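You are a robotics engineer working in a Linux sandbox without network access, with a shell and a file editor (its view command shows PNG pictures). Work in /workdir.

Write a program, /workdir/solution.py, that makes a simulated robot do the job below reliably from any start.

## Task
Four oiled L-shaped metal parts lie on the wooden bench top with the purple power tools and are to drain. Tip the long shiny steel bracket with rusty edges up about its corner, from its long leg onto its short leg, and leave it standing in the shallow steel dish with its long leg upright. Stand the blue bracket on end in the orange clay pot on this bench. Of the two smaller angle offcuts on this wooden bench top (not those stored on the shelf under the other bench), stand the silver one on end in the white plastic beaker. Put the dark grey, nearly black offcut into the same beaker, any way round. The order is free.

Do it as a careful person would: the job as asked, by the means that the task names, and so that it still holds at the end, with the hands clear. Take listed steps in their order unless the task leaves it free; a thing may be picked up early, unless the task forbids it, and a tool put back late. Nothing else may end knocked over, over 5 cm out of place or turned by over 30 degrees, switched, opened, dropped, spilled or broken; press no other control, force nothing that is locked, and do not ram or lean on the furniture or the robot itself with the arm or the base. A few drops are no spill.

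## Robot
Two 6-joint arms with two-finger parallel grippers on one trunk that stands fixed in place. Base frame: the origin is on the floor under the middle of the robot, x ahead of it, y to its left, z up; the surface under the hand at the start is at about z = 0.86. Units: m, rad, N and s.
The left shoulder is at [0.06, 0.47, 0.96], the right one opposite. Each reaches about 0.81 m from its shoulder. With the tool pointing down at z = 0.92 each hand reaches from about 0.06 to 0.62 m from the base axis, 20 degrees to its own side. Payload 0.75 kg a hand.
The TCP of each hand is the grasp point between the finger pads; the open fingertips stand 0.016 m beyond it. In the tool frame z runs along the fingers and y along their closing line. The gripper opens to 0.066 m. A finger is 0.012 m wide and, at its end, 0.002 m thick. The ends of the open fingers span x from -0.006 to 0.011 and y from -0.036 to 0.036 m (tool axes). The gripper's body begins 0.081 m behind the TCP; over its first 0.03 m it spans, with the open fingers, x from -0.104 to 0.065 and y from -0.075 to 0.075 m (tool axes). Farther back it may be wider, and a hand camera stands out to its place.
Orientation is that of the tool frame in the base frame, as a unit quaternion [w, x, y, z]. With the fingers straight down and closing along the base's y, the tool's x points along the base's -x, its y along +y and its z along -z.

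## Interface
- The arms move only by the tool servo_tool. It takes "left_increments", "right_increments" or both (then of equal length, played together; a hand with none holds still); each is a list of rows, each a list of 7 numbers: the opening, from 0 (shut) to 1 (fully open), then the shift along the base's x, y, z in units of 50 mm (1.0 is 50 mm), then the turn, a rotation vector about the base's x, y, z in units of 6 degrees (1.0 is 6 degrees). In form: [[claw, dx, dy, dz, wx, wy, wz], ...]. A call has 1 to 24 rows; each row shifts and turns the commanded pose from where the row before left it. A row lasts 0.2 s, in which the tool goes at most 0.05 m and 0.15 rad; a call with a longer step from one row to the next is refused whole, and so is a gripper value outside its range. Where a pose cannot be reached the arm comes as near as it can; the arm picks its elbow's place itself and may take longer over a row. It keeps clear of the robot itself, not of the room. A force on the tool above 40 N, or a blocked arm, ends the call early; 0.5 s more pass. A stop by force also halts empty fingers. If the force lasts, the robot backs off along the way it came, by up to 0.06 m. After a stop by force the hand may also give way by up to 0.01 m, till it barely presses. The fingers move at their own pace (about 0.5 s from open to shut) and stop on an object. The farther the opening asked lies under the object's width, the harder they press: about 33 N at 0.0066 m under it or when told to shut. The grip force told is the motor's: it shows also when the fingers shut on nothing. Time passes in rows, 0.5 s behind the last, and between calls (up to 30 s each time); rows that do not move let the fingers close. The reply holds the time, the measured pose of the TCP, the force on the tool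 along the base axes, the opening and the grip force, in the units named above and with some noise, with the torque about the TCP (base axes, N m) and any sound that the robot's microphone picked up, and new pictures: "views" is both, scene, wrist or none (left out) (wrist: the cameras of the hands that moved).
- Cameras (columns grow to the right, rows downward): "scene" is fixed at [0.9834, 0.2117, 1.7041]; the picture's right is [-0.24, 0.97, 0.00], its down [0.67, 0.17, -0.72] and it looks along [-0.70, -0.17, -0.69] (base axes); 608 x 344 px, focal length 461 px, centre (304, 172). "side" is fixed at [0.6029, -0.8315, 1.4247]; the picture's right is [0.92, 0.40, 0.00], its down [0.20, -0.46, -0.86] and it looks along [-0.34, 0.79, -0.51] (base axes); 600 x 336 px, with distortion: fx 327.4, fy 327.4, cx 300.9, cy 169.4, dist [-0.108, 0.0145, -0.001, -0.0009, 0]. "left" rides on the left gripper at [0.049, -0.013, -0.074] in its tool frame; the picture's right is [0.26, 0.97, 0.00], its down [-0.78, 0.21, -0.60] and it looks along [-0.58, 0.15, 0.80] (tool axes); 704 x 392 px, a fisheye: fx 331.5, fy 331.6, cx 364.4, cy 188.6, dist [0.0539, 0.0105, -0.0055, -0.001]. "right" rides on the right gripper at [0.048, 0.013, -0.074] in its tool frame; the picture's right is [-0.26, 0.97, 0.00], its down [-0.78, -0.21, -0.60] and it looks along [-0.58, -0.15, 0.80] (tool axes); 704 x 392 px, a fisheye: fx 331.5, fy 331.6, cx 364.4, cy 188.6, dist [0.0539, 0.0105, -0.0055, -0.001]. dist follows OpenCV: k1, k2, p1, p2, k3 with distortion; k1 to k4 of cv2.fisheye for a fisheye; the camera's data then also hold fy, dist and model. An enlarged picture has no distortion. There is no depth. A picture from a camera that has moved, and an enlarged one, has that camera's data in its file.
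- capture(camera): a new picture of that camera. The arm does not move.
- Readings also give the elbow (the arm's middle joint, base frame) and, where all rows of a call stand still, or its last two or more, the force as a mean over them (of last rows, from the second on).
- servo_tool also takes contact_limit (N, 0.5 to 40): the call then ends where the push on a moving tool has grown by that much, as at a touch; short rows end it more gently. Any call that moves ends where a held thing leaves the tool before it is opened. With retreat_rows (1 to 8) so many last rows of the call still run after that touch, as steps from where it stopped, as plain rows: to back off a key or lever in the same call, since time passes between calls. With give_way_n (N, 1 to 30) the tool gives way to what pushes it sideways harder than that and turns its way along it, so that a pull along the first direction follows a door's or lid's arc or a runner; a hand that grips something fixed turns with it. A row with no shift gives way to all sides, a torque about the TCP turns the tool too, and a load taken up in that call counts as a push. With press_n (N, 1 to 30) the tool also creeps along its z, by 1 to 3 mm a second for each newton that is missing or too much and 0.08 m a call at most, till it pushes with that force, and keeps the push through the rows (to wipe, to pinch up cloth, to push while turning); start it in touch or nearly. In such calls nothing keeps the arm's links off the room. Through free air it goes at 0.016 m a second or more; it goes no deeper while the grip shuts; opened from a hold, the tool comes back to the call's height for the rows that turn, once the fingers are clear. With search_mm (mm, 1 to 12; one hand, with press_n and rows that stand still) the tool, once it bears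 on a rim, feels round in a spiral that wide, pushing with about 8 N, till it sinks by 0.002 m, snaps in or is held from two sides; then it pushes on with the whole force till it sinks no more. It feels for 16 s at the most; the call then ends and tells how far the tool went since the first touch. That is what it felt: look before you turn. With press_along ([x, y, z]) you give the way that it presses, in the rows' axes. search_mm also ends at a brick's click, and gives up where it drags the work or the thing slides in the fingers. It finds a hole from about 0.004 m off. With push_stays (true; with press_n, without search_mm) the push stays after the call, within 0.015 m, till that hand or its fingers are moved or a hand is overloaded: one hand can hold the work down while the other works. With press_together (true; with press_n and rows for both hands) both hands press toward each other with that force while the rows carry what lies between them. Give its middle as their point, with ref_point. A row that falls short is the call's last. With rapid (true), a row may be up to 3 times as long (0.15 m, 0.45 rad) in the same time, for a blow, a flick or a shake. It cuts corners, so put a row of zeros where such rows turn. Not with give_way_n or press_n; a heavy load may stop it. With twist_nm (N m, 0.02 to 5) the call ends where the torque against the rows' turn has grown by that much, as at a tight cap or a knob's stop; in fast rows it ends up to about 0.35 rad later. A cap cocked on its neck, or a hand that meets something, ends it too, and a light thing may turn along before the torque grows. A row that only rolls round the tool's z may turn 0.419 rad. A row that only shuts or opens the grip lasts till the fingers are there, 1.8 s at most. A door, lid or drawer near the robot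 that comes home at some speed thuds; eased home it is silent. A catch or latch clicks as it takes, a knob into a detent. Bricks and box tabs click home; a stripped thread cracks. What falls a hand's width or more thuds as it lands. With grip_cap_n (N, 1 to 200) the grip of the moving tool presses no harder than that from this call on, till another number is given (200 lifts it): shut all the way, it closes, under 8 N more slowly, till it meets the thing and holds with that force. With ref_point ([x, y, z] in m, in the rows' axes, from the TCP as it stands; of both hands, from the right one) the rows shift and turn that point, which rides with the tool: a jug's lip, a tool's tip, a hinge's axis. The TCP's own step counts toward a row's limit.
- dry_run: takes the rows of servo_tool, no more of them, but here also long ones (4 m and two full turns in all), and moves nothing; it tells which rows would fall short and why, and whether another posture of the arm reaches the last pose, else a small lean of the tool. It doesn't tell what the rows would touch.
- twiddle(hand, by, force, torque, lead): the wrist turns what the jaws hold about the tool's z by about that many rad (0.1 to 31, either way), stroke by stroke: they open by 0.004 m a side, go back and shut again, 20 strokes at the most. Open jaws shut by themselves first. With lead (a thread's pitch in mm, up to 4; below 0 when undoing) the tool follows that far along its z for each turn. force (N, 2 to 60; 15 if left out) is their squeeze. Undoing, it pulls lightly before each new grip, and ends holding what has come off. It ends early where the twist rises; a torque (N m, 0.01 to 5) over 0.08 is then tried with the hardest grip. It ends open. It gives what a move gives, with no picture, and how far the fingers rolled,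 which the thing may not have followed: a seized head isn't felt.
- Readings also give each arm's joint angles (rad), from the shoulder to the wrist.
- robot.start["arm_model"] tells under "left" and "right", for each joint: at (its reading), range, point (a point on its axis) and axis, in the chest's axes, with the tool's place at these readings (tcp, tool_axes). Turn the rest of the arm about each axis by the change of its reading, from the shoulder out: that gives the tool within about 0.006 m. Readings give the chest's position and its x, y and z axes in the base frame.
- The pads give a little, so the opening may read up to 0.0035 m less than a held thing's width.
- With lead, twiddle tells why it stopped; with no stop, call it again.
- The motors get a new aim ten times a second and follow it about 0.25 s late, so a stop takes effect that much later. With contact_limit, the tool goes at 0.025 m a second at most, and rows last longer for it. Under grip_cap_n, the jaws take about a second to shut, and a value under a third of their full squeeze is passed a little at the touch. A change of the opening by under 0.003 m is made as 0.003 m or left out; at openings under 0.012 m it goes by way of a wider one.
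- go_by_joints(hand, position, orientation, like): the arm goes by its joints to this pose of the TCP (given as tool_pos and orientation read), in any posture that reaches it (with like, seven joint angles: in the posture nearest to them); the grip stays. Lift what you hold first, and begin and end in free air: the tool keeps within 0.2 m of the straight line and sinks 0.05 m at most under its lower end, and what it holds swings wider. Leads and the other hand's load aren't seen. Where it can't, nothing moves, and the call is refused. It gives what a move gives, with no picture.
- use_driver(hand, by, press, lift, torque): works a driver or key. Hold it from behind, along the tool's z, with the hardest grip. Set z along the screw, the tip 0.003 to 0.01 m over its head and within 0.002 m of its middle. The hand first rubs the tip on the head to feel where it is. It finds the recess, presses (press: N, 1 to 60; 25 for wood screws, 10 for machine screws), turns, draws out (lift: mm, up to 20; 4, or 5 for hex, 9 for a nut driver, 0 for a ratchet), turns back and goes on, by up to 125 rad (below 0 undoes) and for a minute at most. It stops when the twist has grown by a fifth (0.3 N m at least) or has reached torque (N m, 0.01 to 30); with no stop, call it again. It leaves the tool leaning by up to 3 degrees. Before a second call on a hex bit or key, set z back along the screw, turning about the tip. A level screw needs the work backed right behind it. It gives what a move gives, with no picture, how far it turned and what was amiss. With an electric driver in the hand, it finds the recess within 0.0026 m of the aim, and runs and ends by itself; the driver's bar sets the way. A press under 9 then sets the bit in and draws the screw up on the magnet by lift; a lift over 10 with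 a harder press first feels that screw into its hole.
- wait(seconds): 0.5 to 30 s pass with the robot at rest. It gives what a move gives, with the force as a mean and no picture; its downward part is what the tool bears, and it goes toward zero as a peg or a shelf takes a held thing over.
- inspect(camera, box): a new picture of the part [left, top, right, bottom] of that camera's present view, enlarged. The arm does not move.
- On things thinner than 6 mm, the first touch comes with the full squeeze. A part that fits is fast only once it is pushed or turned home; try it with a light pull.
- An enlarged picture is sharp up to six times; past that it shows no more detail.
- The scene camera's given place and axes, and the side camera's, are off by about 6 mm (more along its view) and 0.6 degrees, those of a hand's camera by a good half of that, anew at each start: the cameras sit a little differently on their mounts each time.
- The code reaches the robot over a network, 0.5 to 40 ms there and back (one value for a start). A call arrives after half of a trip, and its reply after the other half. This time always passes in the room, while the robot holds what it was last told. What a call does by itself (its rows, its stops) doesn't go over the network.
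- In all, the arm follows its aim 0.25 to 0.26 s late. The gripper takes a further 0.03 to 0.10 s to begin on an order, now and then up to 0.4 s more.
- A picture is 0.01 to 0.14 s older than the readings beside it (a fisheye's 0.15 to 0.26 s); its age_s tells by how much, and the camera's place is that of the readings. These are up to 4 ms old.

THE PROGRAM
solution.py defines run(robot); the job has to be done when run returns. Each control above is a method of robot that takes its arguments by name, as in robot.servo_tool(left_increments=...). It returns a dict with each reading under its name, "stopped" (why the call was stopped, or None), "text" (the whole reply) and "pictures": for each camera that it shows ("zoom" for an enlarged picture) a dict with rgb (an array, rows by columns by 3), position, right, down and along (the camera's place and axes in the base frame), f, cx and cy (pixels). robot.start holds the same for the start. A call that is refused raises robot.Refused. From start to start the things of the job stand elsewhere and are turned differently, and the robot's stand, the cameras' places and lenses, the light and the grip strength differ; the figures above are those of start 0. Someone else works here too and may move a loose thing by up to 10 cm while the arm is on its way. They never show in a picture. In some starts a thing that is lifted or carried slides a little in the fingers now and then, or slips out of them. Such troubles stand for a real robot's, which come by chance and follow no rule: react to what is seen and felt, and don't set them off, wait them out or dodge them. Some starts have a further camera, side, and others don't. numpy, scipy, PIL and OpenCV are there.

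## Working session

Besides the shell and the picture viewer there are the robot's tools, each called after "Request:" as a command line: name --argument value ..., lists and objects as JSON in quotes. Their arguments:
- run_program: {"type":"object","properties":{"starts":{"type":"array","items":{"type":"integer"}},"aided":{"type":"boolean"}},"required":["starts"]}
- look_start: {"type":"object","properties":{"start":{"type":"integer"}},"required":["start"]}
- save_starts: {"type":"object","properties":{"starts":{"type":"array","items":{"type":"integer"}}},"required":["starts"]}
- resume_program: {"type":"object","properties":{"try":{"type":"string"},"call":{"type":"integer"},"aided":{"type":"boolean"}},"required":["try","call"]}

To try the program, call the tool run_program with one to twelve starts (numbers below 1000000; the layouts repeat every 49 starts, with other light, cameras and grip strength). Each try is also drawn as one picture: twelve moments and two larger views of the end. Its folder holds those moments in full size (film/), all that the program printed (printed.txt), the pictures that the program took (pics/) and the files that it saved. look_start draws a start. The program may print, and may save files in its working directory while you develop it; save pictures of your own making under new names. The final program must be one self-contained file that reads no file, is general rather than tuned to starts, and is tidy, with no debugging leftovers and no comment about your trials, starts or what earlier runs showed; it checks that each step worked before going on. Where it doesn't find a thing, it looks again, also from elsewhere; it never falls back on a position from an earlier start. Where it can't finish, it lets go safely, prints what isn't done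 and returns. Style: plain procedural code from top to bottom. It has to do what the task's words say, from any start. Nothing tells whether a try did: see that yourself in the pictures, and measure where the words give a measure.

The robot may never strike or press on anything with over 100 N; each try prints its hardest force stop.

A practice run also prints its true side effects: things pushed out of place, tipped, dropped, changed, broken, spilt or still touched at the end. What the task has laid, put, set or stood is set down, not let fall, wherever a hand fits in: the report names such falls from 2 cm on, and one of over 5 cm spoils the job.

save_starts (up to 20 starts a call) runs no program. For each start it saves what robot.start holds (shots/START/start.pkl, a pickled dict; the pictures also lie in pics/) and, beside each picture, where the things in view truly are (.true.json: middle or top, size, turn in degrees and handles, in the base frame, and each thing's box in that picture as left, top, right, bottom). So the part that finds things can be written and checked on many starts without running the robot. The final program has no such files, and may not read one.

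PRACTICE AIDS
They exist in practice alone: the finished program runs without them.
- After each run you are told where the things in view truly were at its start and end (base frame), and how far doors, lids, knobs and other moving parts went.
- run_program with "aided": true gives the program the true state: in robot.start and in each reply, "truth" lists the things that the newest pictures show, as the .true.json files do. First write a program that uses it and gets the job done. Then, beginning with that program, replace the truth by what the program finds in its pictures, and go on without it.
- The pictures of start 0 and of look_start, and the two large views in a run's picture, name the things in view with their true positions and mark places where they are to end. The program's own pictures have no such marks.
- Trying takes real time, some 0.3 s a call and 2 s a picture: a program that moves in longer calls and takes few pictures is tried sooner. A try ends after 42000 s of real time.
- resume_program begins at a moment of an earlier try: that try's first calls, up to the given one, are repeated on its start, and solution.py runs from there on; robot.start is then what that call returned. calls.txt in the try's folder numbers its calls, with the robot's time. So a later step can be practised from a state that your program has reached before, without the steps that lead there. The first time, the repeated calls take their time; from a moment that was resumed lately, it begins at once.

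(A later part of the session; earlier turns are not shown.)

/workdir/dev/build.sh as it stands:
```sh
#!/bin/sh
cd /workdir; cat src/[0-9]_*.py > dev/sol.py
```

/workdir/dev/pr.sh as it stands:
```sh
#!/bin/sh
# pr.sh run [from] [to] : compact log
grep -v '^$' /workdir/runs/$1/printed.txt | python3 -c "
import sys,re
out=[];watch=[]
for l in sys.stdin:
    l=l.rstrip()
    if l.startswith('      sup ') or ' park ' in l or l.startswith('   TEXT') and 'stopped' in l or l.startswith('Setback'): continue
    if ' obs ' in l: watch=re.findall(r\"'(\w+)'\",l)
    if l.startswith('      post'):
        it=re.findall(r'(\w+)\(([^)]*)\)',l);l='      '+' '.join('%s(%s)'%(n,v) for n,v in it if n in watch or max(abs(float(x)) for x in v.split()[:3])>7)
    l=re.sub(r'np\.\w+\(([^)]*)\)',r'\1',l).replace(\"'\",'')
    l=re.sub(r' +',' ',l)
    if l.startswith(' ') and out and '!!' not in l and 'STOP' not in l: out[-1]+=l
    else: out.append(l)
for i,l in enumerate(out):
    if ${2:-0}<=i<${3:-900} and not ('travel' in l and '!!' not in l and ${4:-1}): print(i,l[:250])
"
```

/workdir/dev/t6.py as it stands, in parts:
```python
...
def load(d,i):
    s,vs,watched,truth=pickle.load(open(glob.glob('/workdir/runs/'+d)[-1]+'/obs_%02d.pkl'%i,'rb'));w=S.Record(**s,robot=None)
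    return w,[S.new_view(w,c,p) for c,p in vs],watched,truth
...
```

```bash
cd /workdir; cat src/5_move.py
```

```text
# ---------------------------------------------------------------- moving

class Setback(Exception):
    """A step didn't go as planned; the hand gets clear and the step is planned anew."""


def command_for(w, hand, joints):
    """The pose to ask for so that the joints come to these readings: they sag under the arm's
    weight, and friction makes them trail on the side that they come from."""
    tool, elbow = forward(hand, joints)
    outward = turn(2, joints[0] * SIGN[hand][0])[:, 0]
    points = np.array([elbow, apply(tool, (0, 0, -WRIST)), tool[:3, 3]])
    lever = (0.25, 0.5, 0.25) @ ((points - SHOULDER[hand]) @ outward)
    sag = np.array([0, -lever * (4.0 if load_of(w, hand) else 3.4), -0.4, 0, 0, 0])
    friction = np.array([0.15, 0.42 + 1.7 * abs(lever), 0.36, 0.16, 0.18, 0.14])
    return forward(hand, joints + (sag + w.arms[hand].push * friction) * DEG)[0]


def send(w, hand, rows, **options):
    arm, before, w.moving = w.arms[hand], read_joints(w, hand), hand
    rows = [[float(np.clip(arm.opening / FULL_OPENING, 0, 1)), *map(float, row)] for row in rows]
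    w.reply = w.robot.servo_tool(**{hand + "_increments": rows}, **options)
    fade_drift(w, hand, norm(read_joints(w, hand) - before))
    if w.reply["stopped"] or "out of reach" in w.reply["text"]:
        arm.aim = read_joints(w, hand)
        arm.slack = arm.push = np.array([0.0, 1, 1, 0, 0, 0])
        raise Setback(w.reply["stopped"] or "out of the arm's reach")


def paced(hand, path, speed):
    """Joint readings along a path, a row apart, with a gentle start and end."""
    fine = np.vstack([np.linspace(a, b, 12, endpoint=False) for a, b in zip(path, path[1:])] + [path[-1]])
    lengths = np.maximum(norm(np.diff(forward(hand, fine)[0][:, :3, 3], axis=0), axis=1),
                         np.abs(np.diff(fine, axis=0)).max(1) / 4.5) + 1e-9
    gone = np.cumsum(lengths) - lengths / 2
    pace = np.minimum(speed, 0.003 + np.sqrt(0.008 * np.minimum(gone, lengths.sum() - gone)))
    times = np.append(0, np.cumsum(lengths / pace))
    rows = np.linspace(0, times[-1], int(times[-1] + 0.8) + 1 + (times[-1] < 0.2))[1:]
    return np.column_stack([np.interp(rows, times, angles) for angles in fine.T])


def in_turns(here, step, slack):
    """A step as postures, each with its push against friction. Near full stretch, a shoulder and
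    an elbow that pushed opposite ways would trip the force stop; there they move in turns."""
    if min(here[2], step[2]) > STRETCHED or slack[1] * slack[2] > -0.2:
        return [(step, slack)]
    rising, sinking = (1, 2) if slack[1] < 0 else (2, 1)
    count = int((np.abs(step - here)[1:3] / (0.6 * DEG, 1.2 * DEG)).min()) + 1
    half, alone = (step - here) / (2 * count), np.eye(6) - np.cos(here[3]) * np.eye(6)[4]
    ahead = half[rising] * alone[rising] - half[sinking] * alone[sinking]
    postures = []
    for joints in np.linspace(here, step, count + 1)[1:]:
        postures += 2 * [(joints - half + ahead, slack * (np.arange(6) != sinking))]
        postures += 2 * [(joints, slack * (np.arange(6) != rising))]
    return postures


def play(w, hand, path, speed, start=None, take_up=True):
    """Move through these joint readings at so many metres a row. The path is counted from the
    present readings, so that an error left over is made good, unless a start is given."""
    arm = w.arms[hand]
    here = read_joints(w, hand) if start is None else start
    last, rows, marks = command_for(w, hand, here), [], []
    for step in paced(hand, np.vstack([here, path]), speed):
        if take_up:
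            arm.slack = np.clip(arm.slack + (step - here) / (0.12 * DEG), -1, 1)
        for joints, arm.push in in_turns(here, step, arm.slack):
            tool = command_for(w, hand, joints)
            row = np.append((tool - last)[:3, 3] / 0.05, vector_of(tool @ inv(last)) / (6 * DEG))
            pieces = int(max(norm(row[:3]) / 0.9, norm(row[3:]) / 1.35)) + 1
            rows += [row / pieces] * pieces
            marks += [tool] * pieces
            last = tool
        here = step
    arm.aim = here
    for k in range(0, len(rows), 23):
        send(w, hand, rows[k:k + 23] + [np.zeros(6)])
        behind = inv(marks[k:k + 23][-1]) @ read_tool(w, hand)
        if norm(behind[:3, 3]) > 0.06 or norm(vector_of(behind)) > 0.3:
            raise Setback("the arm didn't follow")


def lag(w, hand, point=FINGERTIP):
    """How far a point of the tool is from where it was sent."""
    return apply(where(w, hand), point) - apply(tool_at(w, hand, w.arms[hand].aim), point)


def move_through(w, hand, tools, speed):
    path = joints_for(w, hand, np.array(tools))
    steps = np.diff(np.vstack([read_joints(w, hand), path]), axis=0)
    w.arms[hand].goal = path[-1]
    if (np.minimum(path - JOINT_LOW, JOINT_HIGH - path) < -0.11).any() or np.abs(steps).max() > 1.0:
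        raise Setback("out of the arm's reach")
    play(w, hand, path, speed)


def move_straight(w, hand, tool, speed=0.012):
    here = where(w, hand)
    six = np.append(tool[:3, 3] - here[:3, 3], vector_of(tool @ inv(here)))
    count = int(max(norm(six[:3]) / speed, norm(six[3:]) / 0.06)) + 1
    move_through(w, hand, twist(np.outer(np.arange(1, count + 1) / count, six), here[:3, 3]) @ here, speed)


def settle(w, hand, tool, point=FINGERTIP, tolerance=0.0018):
    """Nudge the joints until a point of the tool is where it should be; height matters less."""
    goal = joints_for(w, hand, tool)
    for _ in range(6):
        here, now = read_joints(w, hand), where(w, hand)
        miss = (apply(now, point) - apply(tool, point)) * (1, 1, 0.6)
        if norm(miss) < tolerance and norm(vector_of(now @ inv(tool))) < DEG:
            break
        if np.abs(goal - here).max() > 0.25:
            raise Setback("the arm didn't get there")
        play(w, hand, [np.where(np.abs(goal - here) > 0.08 * DEG, goal, here)], 0.012)


def set_fingers(w, hand, opening, rows=3, **options):
    w.arms[hand].opening = opening
    send(w, hand, np.zeros((rows, 6)), **options)


def touch_down(w, hand, tool, point, beyond=0.012):
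    """Lower the tool toward a pose until it stops following, and leave it barely pressing.
    Before it has begun to sink, it may only be friction that holds it."""
    step, level = 0.002, apply(tool, point)[2]
    heights = [apply(where(w, hand), point)[2] - level]
    origin = read_joints(w, hand)
    offset = origin - joints_for(w, hand, raised(tool, heights[0]))
    for height in np.arange(heights[0] - step, -beyond - 0.025, -step):
        play(w, hand, [joints_for(w, hand, raised(tool, height)) + offset], 0.01, origin)
        origin = w.arms[hand].aim
        heights.append(apply(where(w, hand), point)[2] - level)
        stalled = sum(earlier < heights[-1] + 0.0009 for earlier in heights[:-1])
        sunk, near = heights[0] - heights[-1] > 0.002, heights[-1] < 0.005
        if stalled >= ((2 if near else 3) if sunk else 7) and heights[-1] - height > 0.004:
            back = raised(tool, heights[-1] - 0.001)
            play(w, hand, [joints_for(w, hand, back) + offset], 0.01, origin, take_up=False)
            return
        if heights[-1] < -beyond:
            break
    raise Setback("felt nothing underneath")


def find_path(w, hand, goal, upright):
    """A clear way to the goal's joint readings, over a map of likely postures; or None."""
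    room, opening = obstacles(w, hand), max(w.reply[hand + "_width"], w.arms[hand].opening)
    load = load_of(w, hand)
    held = inv(grip_on(w, load)) if load else None

    def clearance(tools):
        gaps = np.minimum(hand_clearance(room, hand, tools, opening), apply(tools, FINGERTIP)[:, 2] - BENCH_Z)
        if load:
            points = apply(tools @ held, PART_POINTS[load])
            gaps = np.min([gaps, distance(room, points), points[..., 2].min(-1) - BENCH_Z], 0)
        if upright:
            gaps[np.abs(long_axis(load, tools @ held)[:, 2]) < np.cos(20 * DEG)] = -1
        return gaps

    ends = np.array([read_joints(w, hand), goal])
    end_tools = tool_at(w, hand, ends)
    end_gaps = clearance(end_tools)
    if end_gaps.min() == -1 and upright:
        return None

    def allowed(joints):
        tools = tool_at(w, hand, joints)
        away = (norm(tools[:, None, :3, 3] - end_tools[:, :3, 3], axis=-1)
                + 0.1 * norm(tools[:, None, :3, :3] - end_tools[:, :3, :3], axis=(-1, -2)))
        return clearance(tools) >= np.minimum((end_gaps + 0.25 * away - 0.003).min(1), 0.022)

    lifted = np.array([raised(end_tools @ pose(position=(0, 0, -back)), height)
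                       for back in (0, 0.04) for height in (0.025, 0.05, 0.09, 0.14, 0.2)])
    lowest = np.maximum(JOINT_LOW, (-9, -9, STRETCHED + 0.02, -9, -9, -9))
    lifted = np.clip(joints_for(w, hand, lifted), lowest, JOINT_HIGH)
    for count in (60, 400):
        picks, share = w.random.integers(len(lifted), size=(2, count)), w.random.random((count, 1))
        nodes = lifted[picks[0], 0] * share + lifted[picks[1], 1] * (1 - share)
        nodes += w.random.standard_normal((count, 6)) * w.random.random((count, 1)) * (0.3, 0.3, 0.3, 0.5, 0.4, 0.5)
        if upright:
            tools = tool_at(w, hand, nodes)
            along = long_axis(load, tools @ held)
            level = rotation_of(np.cross(along, UP) * np.sign(along[:, 2:]))
            nodes = joints_for(w, hand, pose(level @ tools[:, :3, :3], tools[:, :3, 3]))
        nodes = np.vstack([lifted.reshape(-1, 6), np.clip(nodes, lowest, JOINT_HIGH)])
        nodes = np.vstack([ends, nodes[allowed(nodes)]])
        lengths = norm((nodes[:, None] - nodes) * (1.5, 1.5, 1.2, 0.5, 0.7, 0.35), axis=-1)
        graph, cleared = lengths ** 1.3 + 0.12, set()
        for _ in range(count + 150):
            total, previous = dijkstra(graph, indices=1, return_predecessors=True)
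            if not np.isfinite(total[0]):
                break
            route = [0]
            while route[-1] != 1:
                route.append(previous[route[-1]])
            for i, j in set(zip(route, route[1:])) - cleared:
                if allowed(np.linspace(nodes[i], nodes[j], int(lengths[i, j] / 0.03) + 3)).all():
                    cleared.add((i, j))
                else:
                    graph[i, j] = graph[j, i] = 0
            if cleared.issuperset(zip(route, route[1:])):
                return nodes[route[1:]]
    return None


def travel(w, hand, tool, upright=False):
    """Take a hand to a pose by a clear way; a part that can swivel is kept upright if it can be."""
    goal = w.arms[hand].goal = joints_for(w, hand, tool)
    path = find_path(w, hand, goal, upright)
    if path is None and upright:
        path = find_path(w, hand, goal, False)
    if path is None:
        raise Setback("no clear way")
    play(w, hand, path, 0.022 if load_of(w, hand) else 0.032)


def other_hand(hand):
    return HANDS[1 - HANDS.index(hand)]


def park(w, hand):
    """Take a hand up and out to its own side."""
    tool = tool_pose((0.29, 1.15 * SHOULDER[hand][1], 1.17), 0.0, 15 * DEG)
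    if norm(where(w, hand)[:3, 3] - tool[:3, 3]) > 0.05:
        travel(w, hand, tool)


# ---------------------------------------------------------------- looking

def zoom_on(w, camera, point, reach):
    """An enlarged view of a fixed camera around a point, or None if it doesn't see it."""
    picture = w.fixed[camera]
    axes = np.array([picture[k] for k in ("right", "down", "along")])
    local = axes @ (point - picture["position"])
    pixel, size = project(picture, local), np.array(picture["rgb"].shape[1::-1])
    if not in_picture(picture, pixel):
        return None
    half = np.minimum(reach * picture["f"] / norm(local) * size / size[1], size / 2)
    pixel = np.clip(pixel, half, size - half)
    box = [int(value) for value in np.append(pixel - half, pixel + half)]
    return new_view(w, camera, w.robot.inspect(camera=camera, box=box)["pictures"]["zoom"])


def take_views(w, hand, point, reach=0.13):
    views = [zoom_on(w, camera, point, reach) for camera in w.fixed]
    if hand:
        views.append(new_view(w, hand, w.robot.capture(camera=hand)["pictures"][hand]))
    return [view for view in views if view]


def freeze(w, views):
    """Keep views for use after the arm has moved on."""
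    for view in views:
        if view.camera in HANDS:
            view.drift = w.x[SLOT[view.camera + " drift"]].copy()
    return views


def middle(w, name):
    return apply(where(w, name), middle_of(name) + (CUPS[name].profile[-1][1] / 2 * UP if name in CUPS else 0))


def better_pose(w, views, name, watched):
    """A pose at which a thing shows clearly better than at the noted one, or None."""
    thing, (seen, share) = w.things[name], support(w, views, name)
    if thing.hand:
        if watched and share < 0.55:
            return try_poses(w, views, name, swivelled_poses(thing.frame), SLIPPED, 0.4, thing.hand)
    elif name in PARTS and in_cup(w, name):
        if watched and share < 0.45:
            frame = search_cup(w, views, name, where(w, name), 0.5)
            if frame is None and share < 0.3:
                return search(w, views, name, resting_poses(name), 0.6)
            return frame
    elif watched and share < (0.72 if name in PARTS else 0.55):
        return search(w, views, name, resting_poses(name)[:1 if share > 0.5 else None])
    elif seen > 0.25 and share < 0.4:
        return search(w, views, name, resting_poses(name), 0.62)
    return None


def has_gone(w, views, name):
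    """Whether a thing that should show plainly on the top doesn't."""
    if w.things[name].hand or (name in PARTS and in_cup(w, name)):
        return False
    seen, share = support(w, views, name)
    return seen > 0.15 and share < 0.33


def lose(w, name):
    w.lost[name] = where(w, name)
    del w.things[name]


def observe(w, views, watched=()):
    """Bring what is known up to date with new pictures. The watched things, and any that
    plainly aren't where they were, are sought anew."""
    hands = [view.camera for view in views if view.camera in HANDS]
    for view in views:
        if view.camera in hands:
            fit_fingers(w, view)
    fingers = [hand for hand in hands if w.arms[hand].sighted and w.reply[hand + "_width"] > 0.06]
    for name in watched:
        if not w.things[name].hand:
            lengthwise = 0.006 * np.abs(long_axis(name, where(w, name))) * (1, 1, 0) * (name in PARTS)
            loosen(w, name, NUDGED + np.append(lengthwise, np.zeros(3)))
    before = remembered(w)
    update(w, views, list(w.things) + fingers)
    poses = {name: better_pose(w, views, name, name in watched) for name in without(w.things, "bench")}
    moved = {name: frame for name, frame in poses.items() if frame is not None}
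    gone = [name for name in watched if name not in moved and has_gone(w, views, name)]
    if moved or gone:
        w.x, w.cov, w.things = before
        for name, frame in moved.items():
            for part in contents(w, name):
                set_thing(w, part, frame @ inv(where(w, name)) @ where(w, part), LOOSE)
            hand, level = w.things[name].hand, name in CUPS or has_room(w, name, frame)
            set_thing(w, name, frame, SLIPPED if hand else LYING if level else LOOSE, hand)
        for name in gone:
            lose(w, name)
        update(w, views, list(w.things) + fingers)
    if gone:
        raise Setback(TITLE[gone[0]] + " isn't where it was")


def look(w, hand, watched, point=None):
    observe(w, take_views(w, hand, middle(w, watched[0]) if point is None else point), watched)


def viewpoints(w, hand, point):
    """Poses from which a hand's camera sees a point between the open fingers, the best first."""
    heading, lean, height = grid(np.arange(-180, 180, 15) * DEG, np.arange(-20, 51, 10) * DEG, [1.10, 1.14, 1.18]).T
    rotation = tool_pose(np.zeros(3), heading, lean)[:, :3, :3]
    sight = rotation @ unit(np.array([-0.55, 0, 0.83]))
    eye = point + sight * ((height + 0.08 - point[2]) / np.minimum(sight[:, 2], -0.1))[:, None]
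    tools = pose(rotation, eye - rotation @ HAND_CAMERA)
    joints = joints_for(w, hand, tools)
    costs = strain(joints) + 12 * norm(eye - point, axis=1) + 0.25 * np.abs(joints - read_joints(w, hand)).sum(1)
    good = np.isfinite(costs)
    tools, costs, eye = tools[good], costs[good], eye[good]
    costs[hand_clearance(obstacles(w, hand), hand, tools, FULL_OPENING) < 0.035] = np.inf
    around = point + grid([-0.05, 0, 0.05], [-0.05, 0, 0.05], [0.01])
    outfit = blocks(OUTFIT[1:], where(w, "bench"))
    costs += [4 * behind_blocks(outfit, place, around, 0.005).mean() for place in eye]
    return tools[np.argsort(costs)[:np.isfinite(costs).sum()]]


def go_and_see(w, hand, point, watched=(), rank=0):
    """Look at a point with the fixed cameras and, from nearby, with an empty hand's camera."""
    tools = viewpoints(w, hand, point)
    if len(tools):
        park(w, other_hand(hand))
        travel(w, hand, tools[min(rank, len(tools) - 1)])
        if w.arms[hand].opening < FULL_OPENING:
            set_fingers(w, hand, FULL_OPENING)
    views = take_views(w, hand, point, 0.15)
    observe(w, views, watched)
    return freeze(w, views)


def nearer_hand(point):
    return min(HANDS, key=lambda hand: norm(point - SHOULDER[hand]))


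SEARCH_ORDER = ("pot", "beaker", "blue", "dark", "dish", "steel", "silver")


def find(w, views, name, rotations):
    """Seek a missing thing on the top, and note it if it is found."""
    frame = search(w, views, name, rotations)
    if frame is not None:
        set_thing(w, name, frame, SQUARE if name == "bench" else LYING)
        update(w, views, [name])


def first_look(w):
    """Find the bench, and roughly the things on it, before the hands go near."""
    pictures = w.robot.start["pictures"]
    for hand in HANDS:
        fit_fingers(w, new_view(w, hand, pictures[hand]))
    fixed = [new_view(w, camera, pictures[camera]) for camera in w.fixed]
    find(w, fixed, "bench", [np.eye(3)])
    for y in (0.5, 0.3):
        if "bench" not in w.things:
            for hand in HANDS:
                move_straight(w, hand, tool_pose((0.33, np.copysign(y, SHOULDER[hand][1]), 1.2), 0.0, 0.8))
            fixed = [new_view(w, camera, w.robot.capture(camera=camera)["pictures"][camera])
                     for camera in (*w.fixed, *HANDS)]
            find(w, fixed, "bench", [np.eye(3)])
    for name in SEARCH_ORDER if "bench" in w.things else ():
        find(w, fixed, name, [np.eye(3)])


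def survey(w, count):
    """Look over the top with both hands, which also calibrates them, and seek all that is
    missing or shows badly. Each further survey looks from other places."""
    views = []
    for hand, y in (("right", 0.08), ("right", -0.2), ("left", 0.2), ("left", 0.48)):
        views += go_and_see(w, hand, apply(where(w, "bench"), (-0.17, y, 0.02)), rank=14 * count)
    for name in SEARCH_ORDER:
        settled = name not in w.things or (in_cup(w, name) if name in PARTS else contents(w, name))
        if not settled and support(w, views, name)[1] < (0.72 if name in PARTS else 0.6):
            del w.things[name]
    for name in SEARCH_ORDER:
        if name not in w.things:
            find(w, views, name, resting_poses(name)[:None if count else 1])


def seek(w, name, frame):
    """Look for a thing around the place where it was last, also in its cup."""
    point = np.append(apply(frame, middle_of(name))[:2], BENCH_Z + 0.03)
    views = []
    for rank in (0, 25):
        views += go_and_see(w, nearer_hand(point), point, rank=rank)
        find(w, views, name, resting_poses(name))
        if name not in w.things and GOAL.get(name) in w.things:
            cup = where(w, GOAL[name])
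            if norm((point - cup[:3, 3])[:2]) < 0.07:
                drop = height_of(name, frame) - CUPS[GOAL[name]].seat
                fallen = search_cup(w, views, name, raised(frame, -drop), 0.4)
                if fallen is not None:
                    set_thing(w, name, fallen, LOOSE)
                    update(w, views, [name])
        if name in w.things:
            return
```

```bash
cd /workdir; cat src/6_task.py; sh dev/build.sh; cat solution.py
```

```text
# ---------------------------------------------------------------- the steps

TIPPING_FORCE = {"steel": 12, "blue": 8, "silver": 10, "dark": 10}


def shifted(before, after, name):
    """How far the farthest point of a thing has gone between two poses."""
    points = PART_POINTS.get(name, np.zeros((1, 3)))
    return norm(apply(before, points) - apply(after, points), axis=1).max()


def holds(w, hand):
    """Whether the opening still is that of the grip."""
    holding = w.arms[hand].holding
    return abs(w.reply[hand + "_width"] - holding) < max(0.0013, 0.15 * holding)


def check_grip(w, hand):
    if not holds(w, hand):
        raise Setback(TITLE[load_of(w, hand)] + " has slipped out")


def check_load(w, hand, watched=(), point=None, spread=GRIPPED):
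    """See how the part sits in the fingers now."""
    check_grip(w, hand)
    loosen(w, load_of(w, hand), spread)
    look(w, hand, [load_of(w, hand), *watched], point)


def pick(w, plan):
    """Bring the hand over the part, look, come down on it and grip it."""
    hand, name, planned = plan.hand, plan.name, where(w, plan.name)

    def target():
        look(w, hand, [name])
        frame = where(w, name)
        if shifted(planned, frame, name) > 0.012:
            w.arms[hand].goal = None
            raise Setback(TITLE[name] + " isn't where it was")
        room = obstacles(w, hand, [name])
        if hand_clearance(room, hand, raised(frame @ plan.grip, [0, 0.02]), plan.opening).min() < 0:
            raise Setback("no room for the fingers at " + TITLE[name])
        return frame @ plan.grip

    park(w, other_hand(hand))
    w.arms[hand].opening = plan.opening
    travel(w, hand, above(planned @ plan.grip))
    tool = raised(target(), 0.028)
    move_straight(w, hand, tool)
    settle(w, hand, tool)
    tool = target()
    on_top = apply(tool, FINGERTIP)[2] < BENCH_Z + 0.006
    move_straight(w, hand, raised(tool, 0.01 * on_top), 0.008)
    settle(w, hand, raised(tool, 0.01 * on_top))
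    if on_top:
        touch_down(w, hand, tool, FINGERTIP)
    set_fingers(w, hand, 0.0, 7, grip_cap_n=TIPPING_FORCE[name] if plan.kind == "tip" else 200)
    w.arms[hand].holding = w.reply[hand + "_width"]
    if not plan.width - 0.0022 < w.arms[hand].holding < plan.width + 0.003:
        raise Setback("the fingers missed " + TITLE[name])
    frame = inv(where(w, hand)) @ where(w, name)
    squaring = np.cross(frame[:3, :3] @ plan.grip[:3, 1], (0, 1, 0))
    frame = twist(np.append(np.zeros(3), squaring), FINGERTIP) @ frame
    frame[1, 3] -= apply(frame @ plan.grip, FINGERTIP)[1]
    set_thing(w, name, frame, [0.002, 0.0007, 0.002, 1.5 * DEG, 2 * DEG, 1.5 * DEG], hand)


def tip_up(w, plan):
    """Swing the gripped end up about the far corner, which stays pressed onto the top, in stages
    with a look after each. The light grip lets the part swivel; it is tightened at the end."""
    hand, name, lean = plan.hand, plan.name, plan.first
    anchor = apply(inv(plan.grip), plan.point)
    for stage, rows in enumerate((7, 10, 18, 18, 18)):
        frame, point = where(w, name), apply(grip_on(w, name), anchor)
        parts, angles, ahead = tipping_arc(name, frame, point, plan.axis, plan.slide,
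                                           np.linspace(0, 1, 19))
        if stage > 2 and abs(angles[-1]) < 3 * DEG:
            break
        down = np.clip(height_of(name, frame) + 0.001, 0, 0.01) * (stage > 0)
        points = apply(parts, point) - np.outer(ramp(np.arange(19), 0, 5), down * UP)
        tools = tipping_tools(points, angles, ahead, plan.facing, lean, plan.last, anchor)
        move_through(w, hand, tools[1:rows + 1], 0.009)
        lean = np.arcsin(plan.facing * ahead @ tools[rows, :3, 2])
        set_thing(w, name, inv(tools[rows]) @ pose(position=-down * UP) @ parts[rows], GRIPPED, hand)
        check_load(w, hand)
    set_fingers(w, hand, 0.0, grip_cap_n=200)
    w.arms[hand].holding = w.reply[hand + "_width"]
    move_straight(w, hand, raised(where(w, hand), 0.028), 0.008)


def take_up(w, plan):
    pick(w, plan)
    if plan.kind == "tip":
        tip_up(w, plan)
    else:
        move_straight(w, plan.hand, above(where(w, plan.hand)), 0.01)
    check_load(w, plan.hand)


def let_go(w, hand, width):
    """Loosen the grip by degrees, so that the part settles before the fingers leave it."""
    name = load_of(w, hand)
    for force in (10, 3):
        set_fingers(w, hand, 0.0, grip_cap_n=force)
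    set_thing(w, name, where(w, name), STOOD)
    set_fingers(w, hand, w.reply[hand + "_width"] + 0.005)
    set_fingers(w, hand, release_opening(width), grip_cap_n=200)


def hover_over_cup(w, plan):
    """Carry the held part over its cup. Gives the pose that it is to have in the cup's frame."""
    hand, name, cup = plan.hand, plan.name, GOAL[plan.name]
    for _ in range(4):
        grip = grip_on(w, name)
        costs, stood = placings(w, hand, name, grip[None], plan.width)
        if not np.isfinite(costs[0]):
            raise Setback("no way into " + TITLE[cup])
        hover = raised(where(w, cup) @ stood[0], hover_height(cup))
        travel(w, hand, hover @ grip, plan.kind == "tip")
        check_load(w, hand, [cup, *contents(w, cup)], over_rim(w, cup))
        cost = stand_costs(w, hand, name, stood, grip_on(w, name)[None], plan.width)[0, 0]
        hover = raised(where(w, cup) @ stood[0], hover_height(cup))
        if cost < costs[0] + 2 and shifted(hover, where(w, name), name) < 0.025:
            return stood[0]
    raise Setback("can't line up with " + TITLE[cup])


def over_rim(w, cup):
    return apply(where(w, cup), (0, 0, CUPS[cup].profile[-1][1] + 0.03))


def stand_in_cup(w, plan):
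    """Lower the held part into its cup until it stands, and let go."""
    hand, name, cup = plan.hand, plan.name, GOAL[plan.name]
    stood = hover_over_cup(w, plan)

    def lower_to(height, tolerance):
        grip = grip_on(w, name)
        tool = where(w, cup) @ stood @ grip
        foot = apply(inv(grip), foot_frame(name, grip[:3, 3])[:3, 3])
        move_straight(w, hand, raised(tool, height), 0.01)
        settle(w, hand, raised(tool, height), foot, tolerance)
        check_grip(w, hand)
        return tool, foot

    for _ in range(3):
        lower_to(hover_height(cup) - 0.006, 0.002)
        check_load(w, hand, [cup], over_rim(w, cup))
        miss = shifted(raised(where(w, cup) @ stood, hover_height(cup) - 0.006), where(w, name), name)
        if miss > 0.025:
            raise Setback("can't line up with " + TITLE[cup])
        if miss < 0.006:
            break
    touch_down(w, hand, *lower_to(0.012, 0.0015), 0.022)
    w.unchecked = [other for other in CUPS if other == cup or contents(w, other)]
    let_go(w, hand, plan.width)
    move_straight(w, hand, withdrawn(where(w, hand)), 0.008)
    check_cup(w, hand, cup, name)


def check_cup(w, hand, cup, *names):
    w.unchecked.remove(cup)
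    if cup in w.things:
        watched = list(dict.fromkeys([cup, *names, *contents(w, cup)]))
        go_and_see(w, hand, over_rim(w, cup), watched)


def lay_down(w, plan, spot):
    """Lay the held part on the top."""
    hand, name = plan.hand, plan.name
    if spot is None:
        raise Setback("no place to put " + TITLE[name] + " down")
    travel(w, hand, above(spot @ grip_on(w, name)))
    check_load(w, hand)
    if distance(obstacles(w, hand), apply(spot[None], PART_POINTS[name]))[0] < 0.008:
        raise Setback("the place is taken")
    tool = spot @ grip_on(w, name)
    move_straight(w, hand, raised(tool, 0.01), 0.01)
    settle(w, hand, raised(tool, 0.01), tolerance=0.003)
    touch_down(w, hand, tool, FINGERTIP, 0.015)
    let_go(w, hand, plan.width)
    set_thing(w, name, spot, LYING)
    move_straight(w, hand, above(where(w, hand)))
    look(w, hand, [name])


def set_down_here(w, plan):
    """The last resort: lower the held part onto whatever is under it, and let go."""
    hand, name = plan.hand, plan.name
    touch_down(w, hand, raised(where(w, hand), -height_of(name, where(w, name))), FINGERTIP, 0.03)
    let_go(w, hand, plan.width)
    lose(w, name)
    move_straight(w, hand, withdrawn(where(w, hand)), 0.008)


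def deliver(w, plan, attempt):
    """Bring the held part where the plan wants it; failing that, put it down again."""
    if plan.kind == "shift" and attempt == 0:
        lay_down(w, plan, plan.spot)
    elif plan.kind != "shift" and attempt < 2 and GOAL[plan.name] in w.things:
        stand_in_cup(w, plan)
    elif attempt < 5:
        lay_down(w, plan, spot_aside(w, plan.hand, plan.name, plan.width))
    else:
        set_down_here(w, plan)


def get_clear(w):
    """After a setback: note what has left the fingers, and lift the hand off what it touches."""
    hand, arm = w.moving, w.arms[w.moving]
    if arm.goal is not None:
        arm.failed.append(arm.goal)
    if load_of(w, hand) and not holds(w, hand):
        lose(w, load_of(w, hand))
    load = load_of(w, hand)
    if load or arm.opening == 0:
        opening = 0.0 if load else release_opening(max(arm.holding, w.reply[hand + "_width"]))
        set_fingers(w, hand, opening, grip_cap_n=200)
    tools = raised(where(w, hand), [0, 0.03])
    gaps = hand_clearance(obstacles(w, hand), hand, tools, w.reply[hand + "_width"])
    low, bent = tools[0, 2, 3] < BENCH_Z + 0.24, joints_for(w, hand, tools[1])[2] > 0.7
    if low and bent and gaps[1] > min(gaps[0], 0.01) - 0.002:
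        move_straight(w, hand, tools[1], 0.008)


def parts_to_do(w):
    return [name for name in PARTS if name in w.things and GOAL[name] in w.things and not in_cup(w, name)]


def work(w):
    """Take the next step that the state of things calls for, until there is none left."""
    plan, attempts, surveys = None, 0, 0
    for step in range(60):
        missing = len(w.things) < len(COLOUR)
        try:
            if plan and load_of(w, plan.hand):
                attempts += 1
                deliver(w, plan, attempts - 1)
            elif step > 50:
                return
            elif w.lost:
                seek(w, *w.lost.popitem())
            elif surveys == 0 or (missing and surveys < 3):
                surveys += 1
                survey(w, surveys - 1)
            elif plan := next_plan(w, parts_to_do(w)):
                attempts = 0
                take_up(w, plan)
            elif w.unchecked:
                cup = w.unchecked[0]
                check_cup(w, nearer_hand(middle(w, cup)) if cup in w.things else None, cup)
            elif surveys < 5 and not all(in_cup(w, name) for name in PARTS):
                surveys += 1
                survey(w, surveys - 1)
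            else:
                return
        except (Setback, w.robot.Refused) as setback:
            print(f"Setback: {setback}")
            with suppress(Setback, w.robot.Refused):
                get_clear(w)


def run(robot):
    w = new_world(robot)
    with suppress(Setback, robot.Refused):
        first_look(w)
    if "bench" in w.things:
        work(w)
        for hand in HANDS * 2:
            with suppress(Setback, robot.Refused):
                park(w, hand)
    for name in PARTS:
        state = "Done" if in_cup(w, name) else "Not done"
        print(f"{state}: {TITLE[name]} standing in {TITLE[GOAL[name]]}")
import sys; sys.path.insert(0,'/workdir/dev')
from devrun import run
```

Request:
resume_program --try "013_start3" --call 24 --aided true

```text
start 3: the program ran to its end; ended at 93 s after 35 calls; force stops 0; side effects: rusty bracket is still touched; picture: runs/014_start3/film.png
truly, at the start (base frame, m): gate bracket middle [0.511, -0.237, 0.885], turned -170.0 degrees; steel parts dish middle [0.501, -0.355, 0.876], turned 97.0 degrees; powder coated bracket middle [0.555, 0.05, 0.882], turned -90.0 degrees; clay pot middle [0.588, 0.214, 0.906], turned -90.0 degrees; angle offcut middle [0.397, -0.069, 0.875], turned -111.0 degrees; plastic beaker middle [0.413, 0.316, 0.93], turned -166.0 degrees; angle offcut middle [0.501, 0.004, 0.875], turned -92.0 degrees; driver drill chuck middle [0.665, -0.136, 1.036], turned to 0.0 degrees (shut 0.0, open 360.0)
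truly, at the end (base frame, m): gate bracket middle [0.392, -0.257, 0.959], turned -175.0 degrees; steel parts dish middle [0.501, -0.355, 0.876], turned 97.0 degrees; powder coated bracket middle [0.555, 0.05, 0.882], turned -90.0 degrees; clay pot middle [0.588, 0.214, 0.906], turned -90.0 degrees; angle offcut middle [0.397, -0.069, 0.875], turned -111.0 degrees; plastic beaker middle [0.413, 0.316, 0.93], turned -166.0 degrees; angle offcut middle [0.501, 0.004, 0.875], turned -92.0 degrees; driver drill chuck middle [0.665, -0.136, 1.036], turned to 0.0 degrees (shut 0.0, open 360.0); heat gun trigger middle [0.7, -0.34, 0.992], slid to -0.0 (shut 0.0, open 0.007); pack H release button middle [0.682, -0.337, 0.881], slid to -0.0 (shut 0.0, open 0.003); heat gun middle [0.705, -0.341, 0.99], turned -10.0 degrees; bits drawer middle [0.535, -0.1, 0.728], slid to 0.0 (shut 0.0, open 0.35); right batten screw middle [0.665, -0.05, 0.884], slid to 0.02 (shut 0.0, open 0.02); drill battery pack middle [0.729, -0.345, 0.885], turned -10.0 degrees; driver drill trigger middle [0.76, -0.17, 0.994], slid to -0.0 (shut 0.0, open 0.007); pack G release button middle [0.743, -0.164, 0.881], slid to -0.0 (shut 0.0, open 0.003)
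truly, parts that move: driver drill chuck turns from 0 (shut) to 360 (open) degrees: 0 at the start, 0 to 0 on the way, 0 at the end; heat gun trigger slides from 0 (shut) to 7 (open) mm: -0 at the start, -0 to -0 on the way, -0 at the end; driver drill trigger slides from 0 (shut) to 7 (open) mm: -0 at the start, -0 to -0 on the way, -0 at the end; bits drawer slides from 0 (shut) to 350 (open) mm: 0 at the start, 0 to 0 on the way, 0 at the end; pack H release button slides from 0 (shut) to 3 (open) mm: -0 at the start, -0 to -0 on the way, -0 at the end; pack G release button slides from 0 (shut) to 3 (open) mm: -0 at the start, -0 to -0 on the way, -0 at the end; pack F release button slides from 0 (shut) to 3 (open) mm: -0 at the start, -0 to -0 on the way, -0 at the end; trimmer spares drawer slides from 0 (shut) to 350 (open) mm: 0 at the start, 0 to 0 on the way, 0 at the end
```

```bash
cd /workdir; sh dev/pr.sh 014_start3 0 1000 | cut -c1-260
```

```text
0 [0 t58] pick tip steel right c1.5
2 [4 t60] obs 0 [steel] cpu 0.6 1.59/0.88 steel(-1 0 -0 y0) corner [ 432 -251 0]
3 [5 t62] settle right off [ 0.5 1.2 -0.7] lag [0.7 1.2 0.1] w 0.0620 F [3.6, 1.9, 5.1] calls-> 5
4 [8 t62] obs 1 [steel] cpu 0.7 1.43/0.89 steel(-1 0 -0 y0) corner [ 432 -252 0]
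5 [9 t64] settle right off [-1. -0.5 -0.8] lag [-1. -0.5 -0.6] w 0.0620 F [0.1, 0.9, 4.9] calls-> 9
6 [9 t64] touch_down right off [-0. -0.5 5.2] lag [ 1. -0. 1.1] w 0.0619 F [-5.7, -1.4, 6.3] calls-> 16
7 [17 t74] tip_up tip steel right c1.5
8 [21 t77] obs 2 [steel] cpu 0.6 1.55/0.79 steel(0 -1 0 t32/32) corner [ 426 -253 1] grip [142 0 5] up 58
9 [25 t81] obs 3 [steel] cpu 0.7 1.85/0.78 steel(-0 1 -1 t63/63) corner [ 422 -254 0] grip [142 -1 5] up 27
10 [30 t89] obs 4 [steel] cpu 0.8 1.79/0.66 steel(-0 0 0 t90/90) corner [ 421 -253 0] grip [142 -1 4] up 0
11 [35 t93] obs 5 [steel] cpu 0.8 1.82/0.70 steel(-0 1 -0 t89/90) corner [ 416 -254 19] grip [142 -1 5] up 1
12 END calls 35 t 93.2 real 67
```

View /workdir/runs/014_start3/film.png

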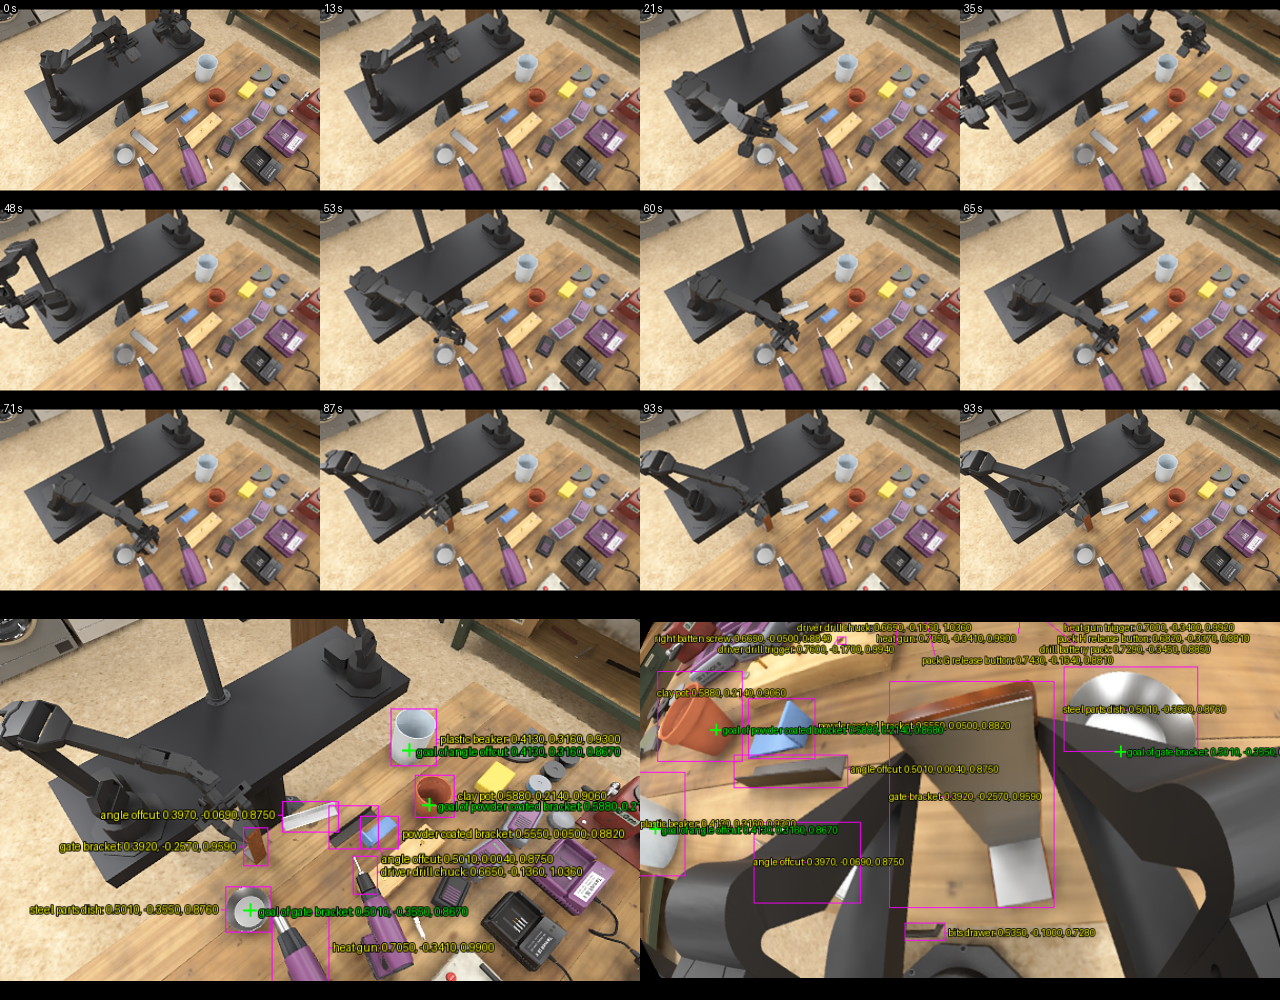

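```bash
cd /workdir; python - <<'E'
import json
o=json.load(open('dev/opt.json')); o['mode']='full'; json.dump(o,open('dev/opt.json','w'))
E
cat dev/devrun.py
```

```text
import sys;sys.path.insert(0,'/workdir/dev')
import numpy as np,pickle,time,copy,cv2,traceback,json,os
import sol as S, viz
NM={'gate bracket':'steel','powder coated bracket':'blue','steel parts dish':'dish','clay pot':'pot','plastic beaker':'beaker','angle offcut':'off'}
OPT=json.load(open('/workdir/dev/opt.json'))
class Proxy:
    def __init__(s,r): s._r=r;s.start=r.start;s.Refused=r.Refused;s.n=0;s.t=0;s.truth={};s.log=[];s.note(r.start)
    def note(s,r):
        s.t=r.get('t',s.t)
        if r.get('pictures') and 'truth' in r: s.fresh=[t for t in r['truth'] if t['name'] in NM and t['centre'][2]>0.8];s.acc+=s.fresh
    acc=[]
    def __getattr__(s,k):
        f=getattr(s._r,k)
        def g(**kw):
            r=f(**kw);s.n+=1;s.note(r);s.log.append((s.n,k,kw,{a:b for a,b in r.items() if a not in('pictures','truth')}))
            if r.get('stopped'): print('   STOPPED call',s.n,r['stopped'])
            extra=[l for l in r.get('text','').split('\n') if l and not l.startswith(('left','right','t:','chest','stops so'))]
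            if extra and k=='servo_tool': print('   TEXT',s.n,' / '.join(extra)[:300])
            return r
        return g
def errs(w,acc):
    out=[]
    for n in w.things:
        if n=='bench': continue
        F=S.where(w,n);c=S.apply(F,S.middle_of(n)) if n in S.PARTS else S.middle(w,n)
        ts=[t for t in acc if NM[t['name']]==(n if n not in('silver','dark') else 'off')]
        if not ts: continue
        t=min(ts,key=lambda t:np.linalg.norm(np.array(t['centre'])-c));e=(c-t['centre'])*1000
        s='%s(%.0f %.0f %.0f'%(n,*e)
        if n in S.PARTS:
            ax=S.long_axis(n,F)
            if abs(ax[2])<0.5: s+=' y%.0f'%((np.degrees(np.arctan2(ax[1],ax[0]))-t['yaw']+90)%180-90)
            if t['tilt'] or abs(F[2,2])<0.999: s+=' t%.0f/%d'%(np.degrees(np.arccos(np.clip(F[2,2],-1,1))),t['tilt'])
        out.append(s+')')
    return ' '.join(out)
def snap(w):
    d={k:v for k,v in vars(w).items() if k!='robot'};d['reply']={k:v for k,v in w.reply.items() if k not in('pictures','truth')};return copy.deepcopy(d)
def run(robot):
    R=Proxy(robot)
    if OPT.get('noside'): R.start=dict(R.start,pictures={k:v for k,v in R.start['pictures'].items() if k!='side'})
    cnt=[0];t0=time.time()
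    def wrap(name):
        f=getattr(S,name)
        def g(w,*a,**k):
            d=[x if isinstance(x,str) else ('%s %s %s c%.1f'%(x.kind,x.name,x.hand,x.cost) if hasattr(x,'kind') else None) for x in a]
            print('[%d t%.0f] %s'%(R.n,R.t,name),*[x for x in d if x]);t=time.process_time()
            try: r=f(w,*a,**k)
            except S.Setback as e: print('    !! %s: %s'%(name,e));raise
            if name in('settle','touch_down','travel'):
                h=a[0];T=a[1];P=a[2] if len(a)>2 and isinstance(a[2],np.ndarray) else S.FINGERTIP
                print('      off',np.round((S.apply(S.where(w,h),P)-S.apply(T,P))*1000,1),'lag',np.round(S.lag(w,h,P)*1000,1),'w %.4f'%w.reply[h+'_width'],'F',w.reply[h+'_wrist_force'],'calls->',R.n)
            if name=='next_plan': print('      cpu %.0f'%(time.process_time()-t), {k:(np.round(v,3) if np.ndim(v)==0 and not isinstance(v,str) else v) for k,v in vars(r).items() if np.ndim(v)==0 and k in('first','last','slide','facing','opening','then')} if r else None)
            return r
        setattr(S,name,g)
    for n in OPT['wrap']:
        if hasattr(S,n): wrap(n)
    obs=S.observe;tv=S.take_views
    def take_views(*a,**k): R.acc=[];return tv(*a,**k)
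    def observe(w,views,watched=(),*a,**k):
        i=cnt[0];cnt[0]+=1;t=time.process_time();pre=errs(w,R.acc)
        pickle.dump((snap(w),[(v.camera,v.picture) for v in views],watched,R.acc),open('obs_%02d.pkl'%i,'wb'))
        moved.clear()
        try: obs(w,views,watched,*a,**k)
        finally:
            print('[%d t%.0f] obs %d'%(R.n,R.t,i),list(watched),*(['MOVED',moved] if moved else []),'cpu %.1f'%(time.process_time()-t),' '.join('%.2f/%.2f'%S.support(w,views,n) for n in watched if n in w.things))
            if R.acc: print('      post',errs(w,R.acc))
            for n in watched:
                if n in S.BRACKETS and n in w.things and R.acc:
                    F=S.where(w,n);ts=[t for t in R.acc if NM[t['name']]==n]
                    if ts and w.things[n].hand or ts and S.height_of(n,F)<.004: print('      corner',np.round((ts[-1]['centre']-F[:3,:3]@S.middle_of(n)-S.BENCH_Z*S.UP)*1000).astype(int),*(['grip',np.round(S.apply(S.grip_on(w,n),S.FINGERTIP)*1000).astype(int)] if w.things[n].hand else []))
                if n in S.PARTS and n in w.things and abs(S.long_axis(n,S.where(w,n))[2])>.3: print('      up %.0f'%np.degrees(np.arccos(min(1,abs(S.long_axis(n,S.where(w,n))[2])))))
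            viz.tile([viz.draw(w,v) for v in views],'obs_%02d.jpg'%i,3)
    moved=[];bp=S.better_pose
    def better_pose(w,views,name,watched):
        r=bp(w,views,name,watched)
        if r is not None: moved.append(name)
        return r
    S.better_pose=better_pose
    S.observe=observe;S.take_views=take_views
    try:
        if OPT['mode']=='survey': w=S.new_world(R);S.survey(w);print('final',errs(w,R.start.get('truth') and [t for t in R.start['truth'] if t['name'] in NM and t['centre'][2]>0.8] or []));print({k:np.round(w.x[S.SLOT[k]]*(1000 if 'joints' not in k else 57.3),1) for k in S.SPREAD if k not in S.COLOUR})
        elif OPT['mode']=='resume':
            import t6
            w,V,wa,_=t6.load(*OPT['from']);obs(w,V,wa);w.robot=R;w.reply=robot.start
            for h,a in w.arms.items(): a.__dict__.setdefault('push',a.slack)
            exec(OPT['do'],dict(vars(S),w=w))
        else: S.run(R)
    except Exception: print(traceback.format_exc())
    pickle.dump(R.log,open('log.pkl','wb'))
    print('END calls',R.n,'t',R.t,'real %.0f'%(time.time()-t0),'\n'*3000)
```

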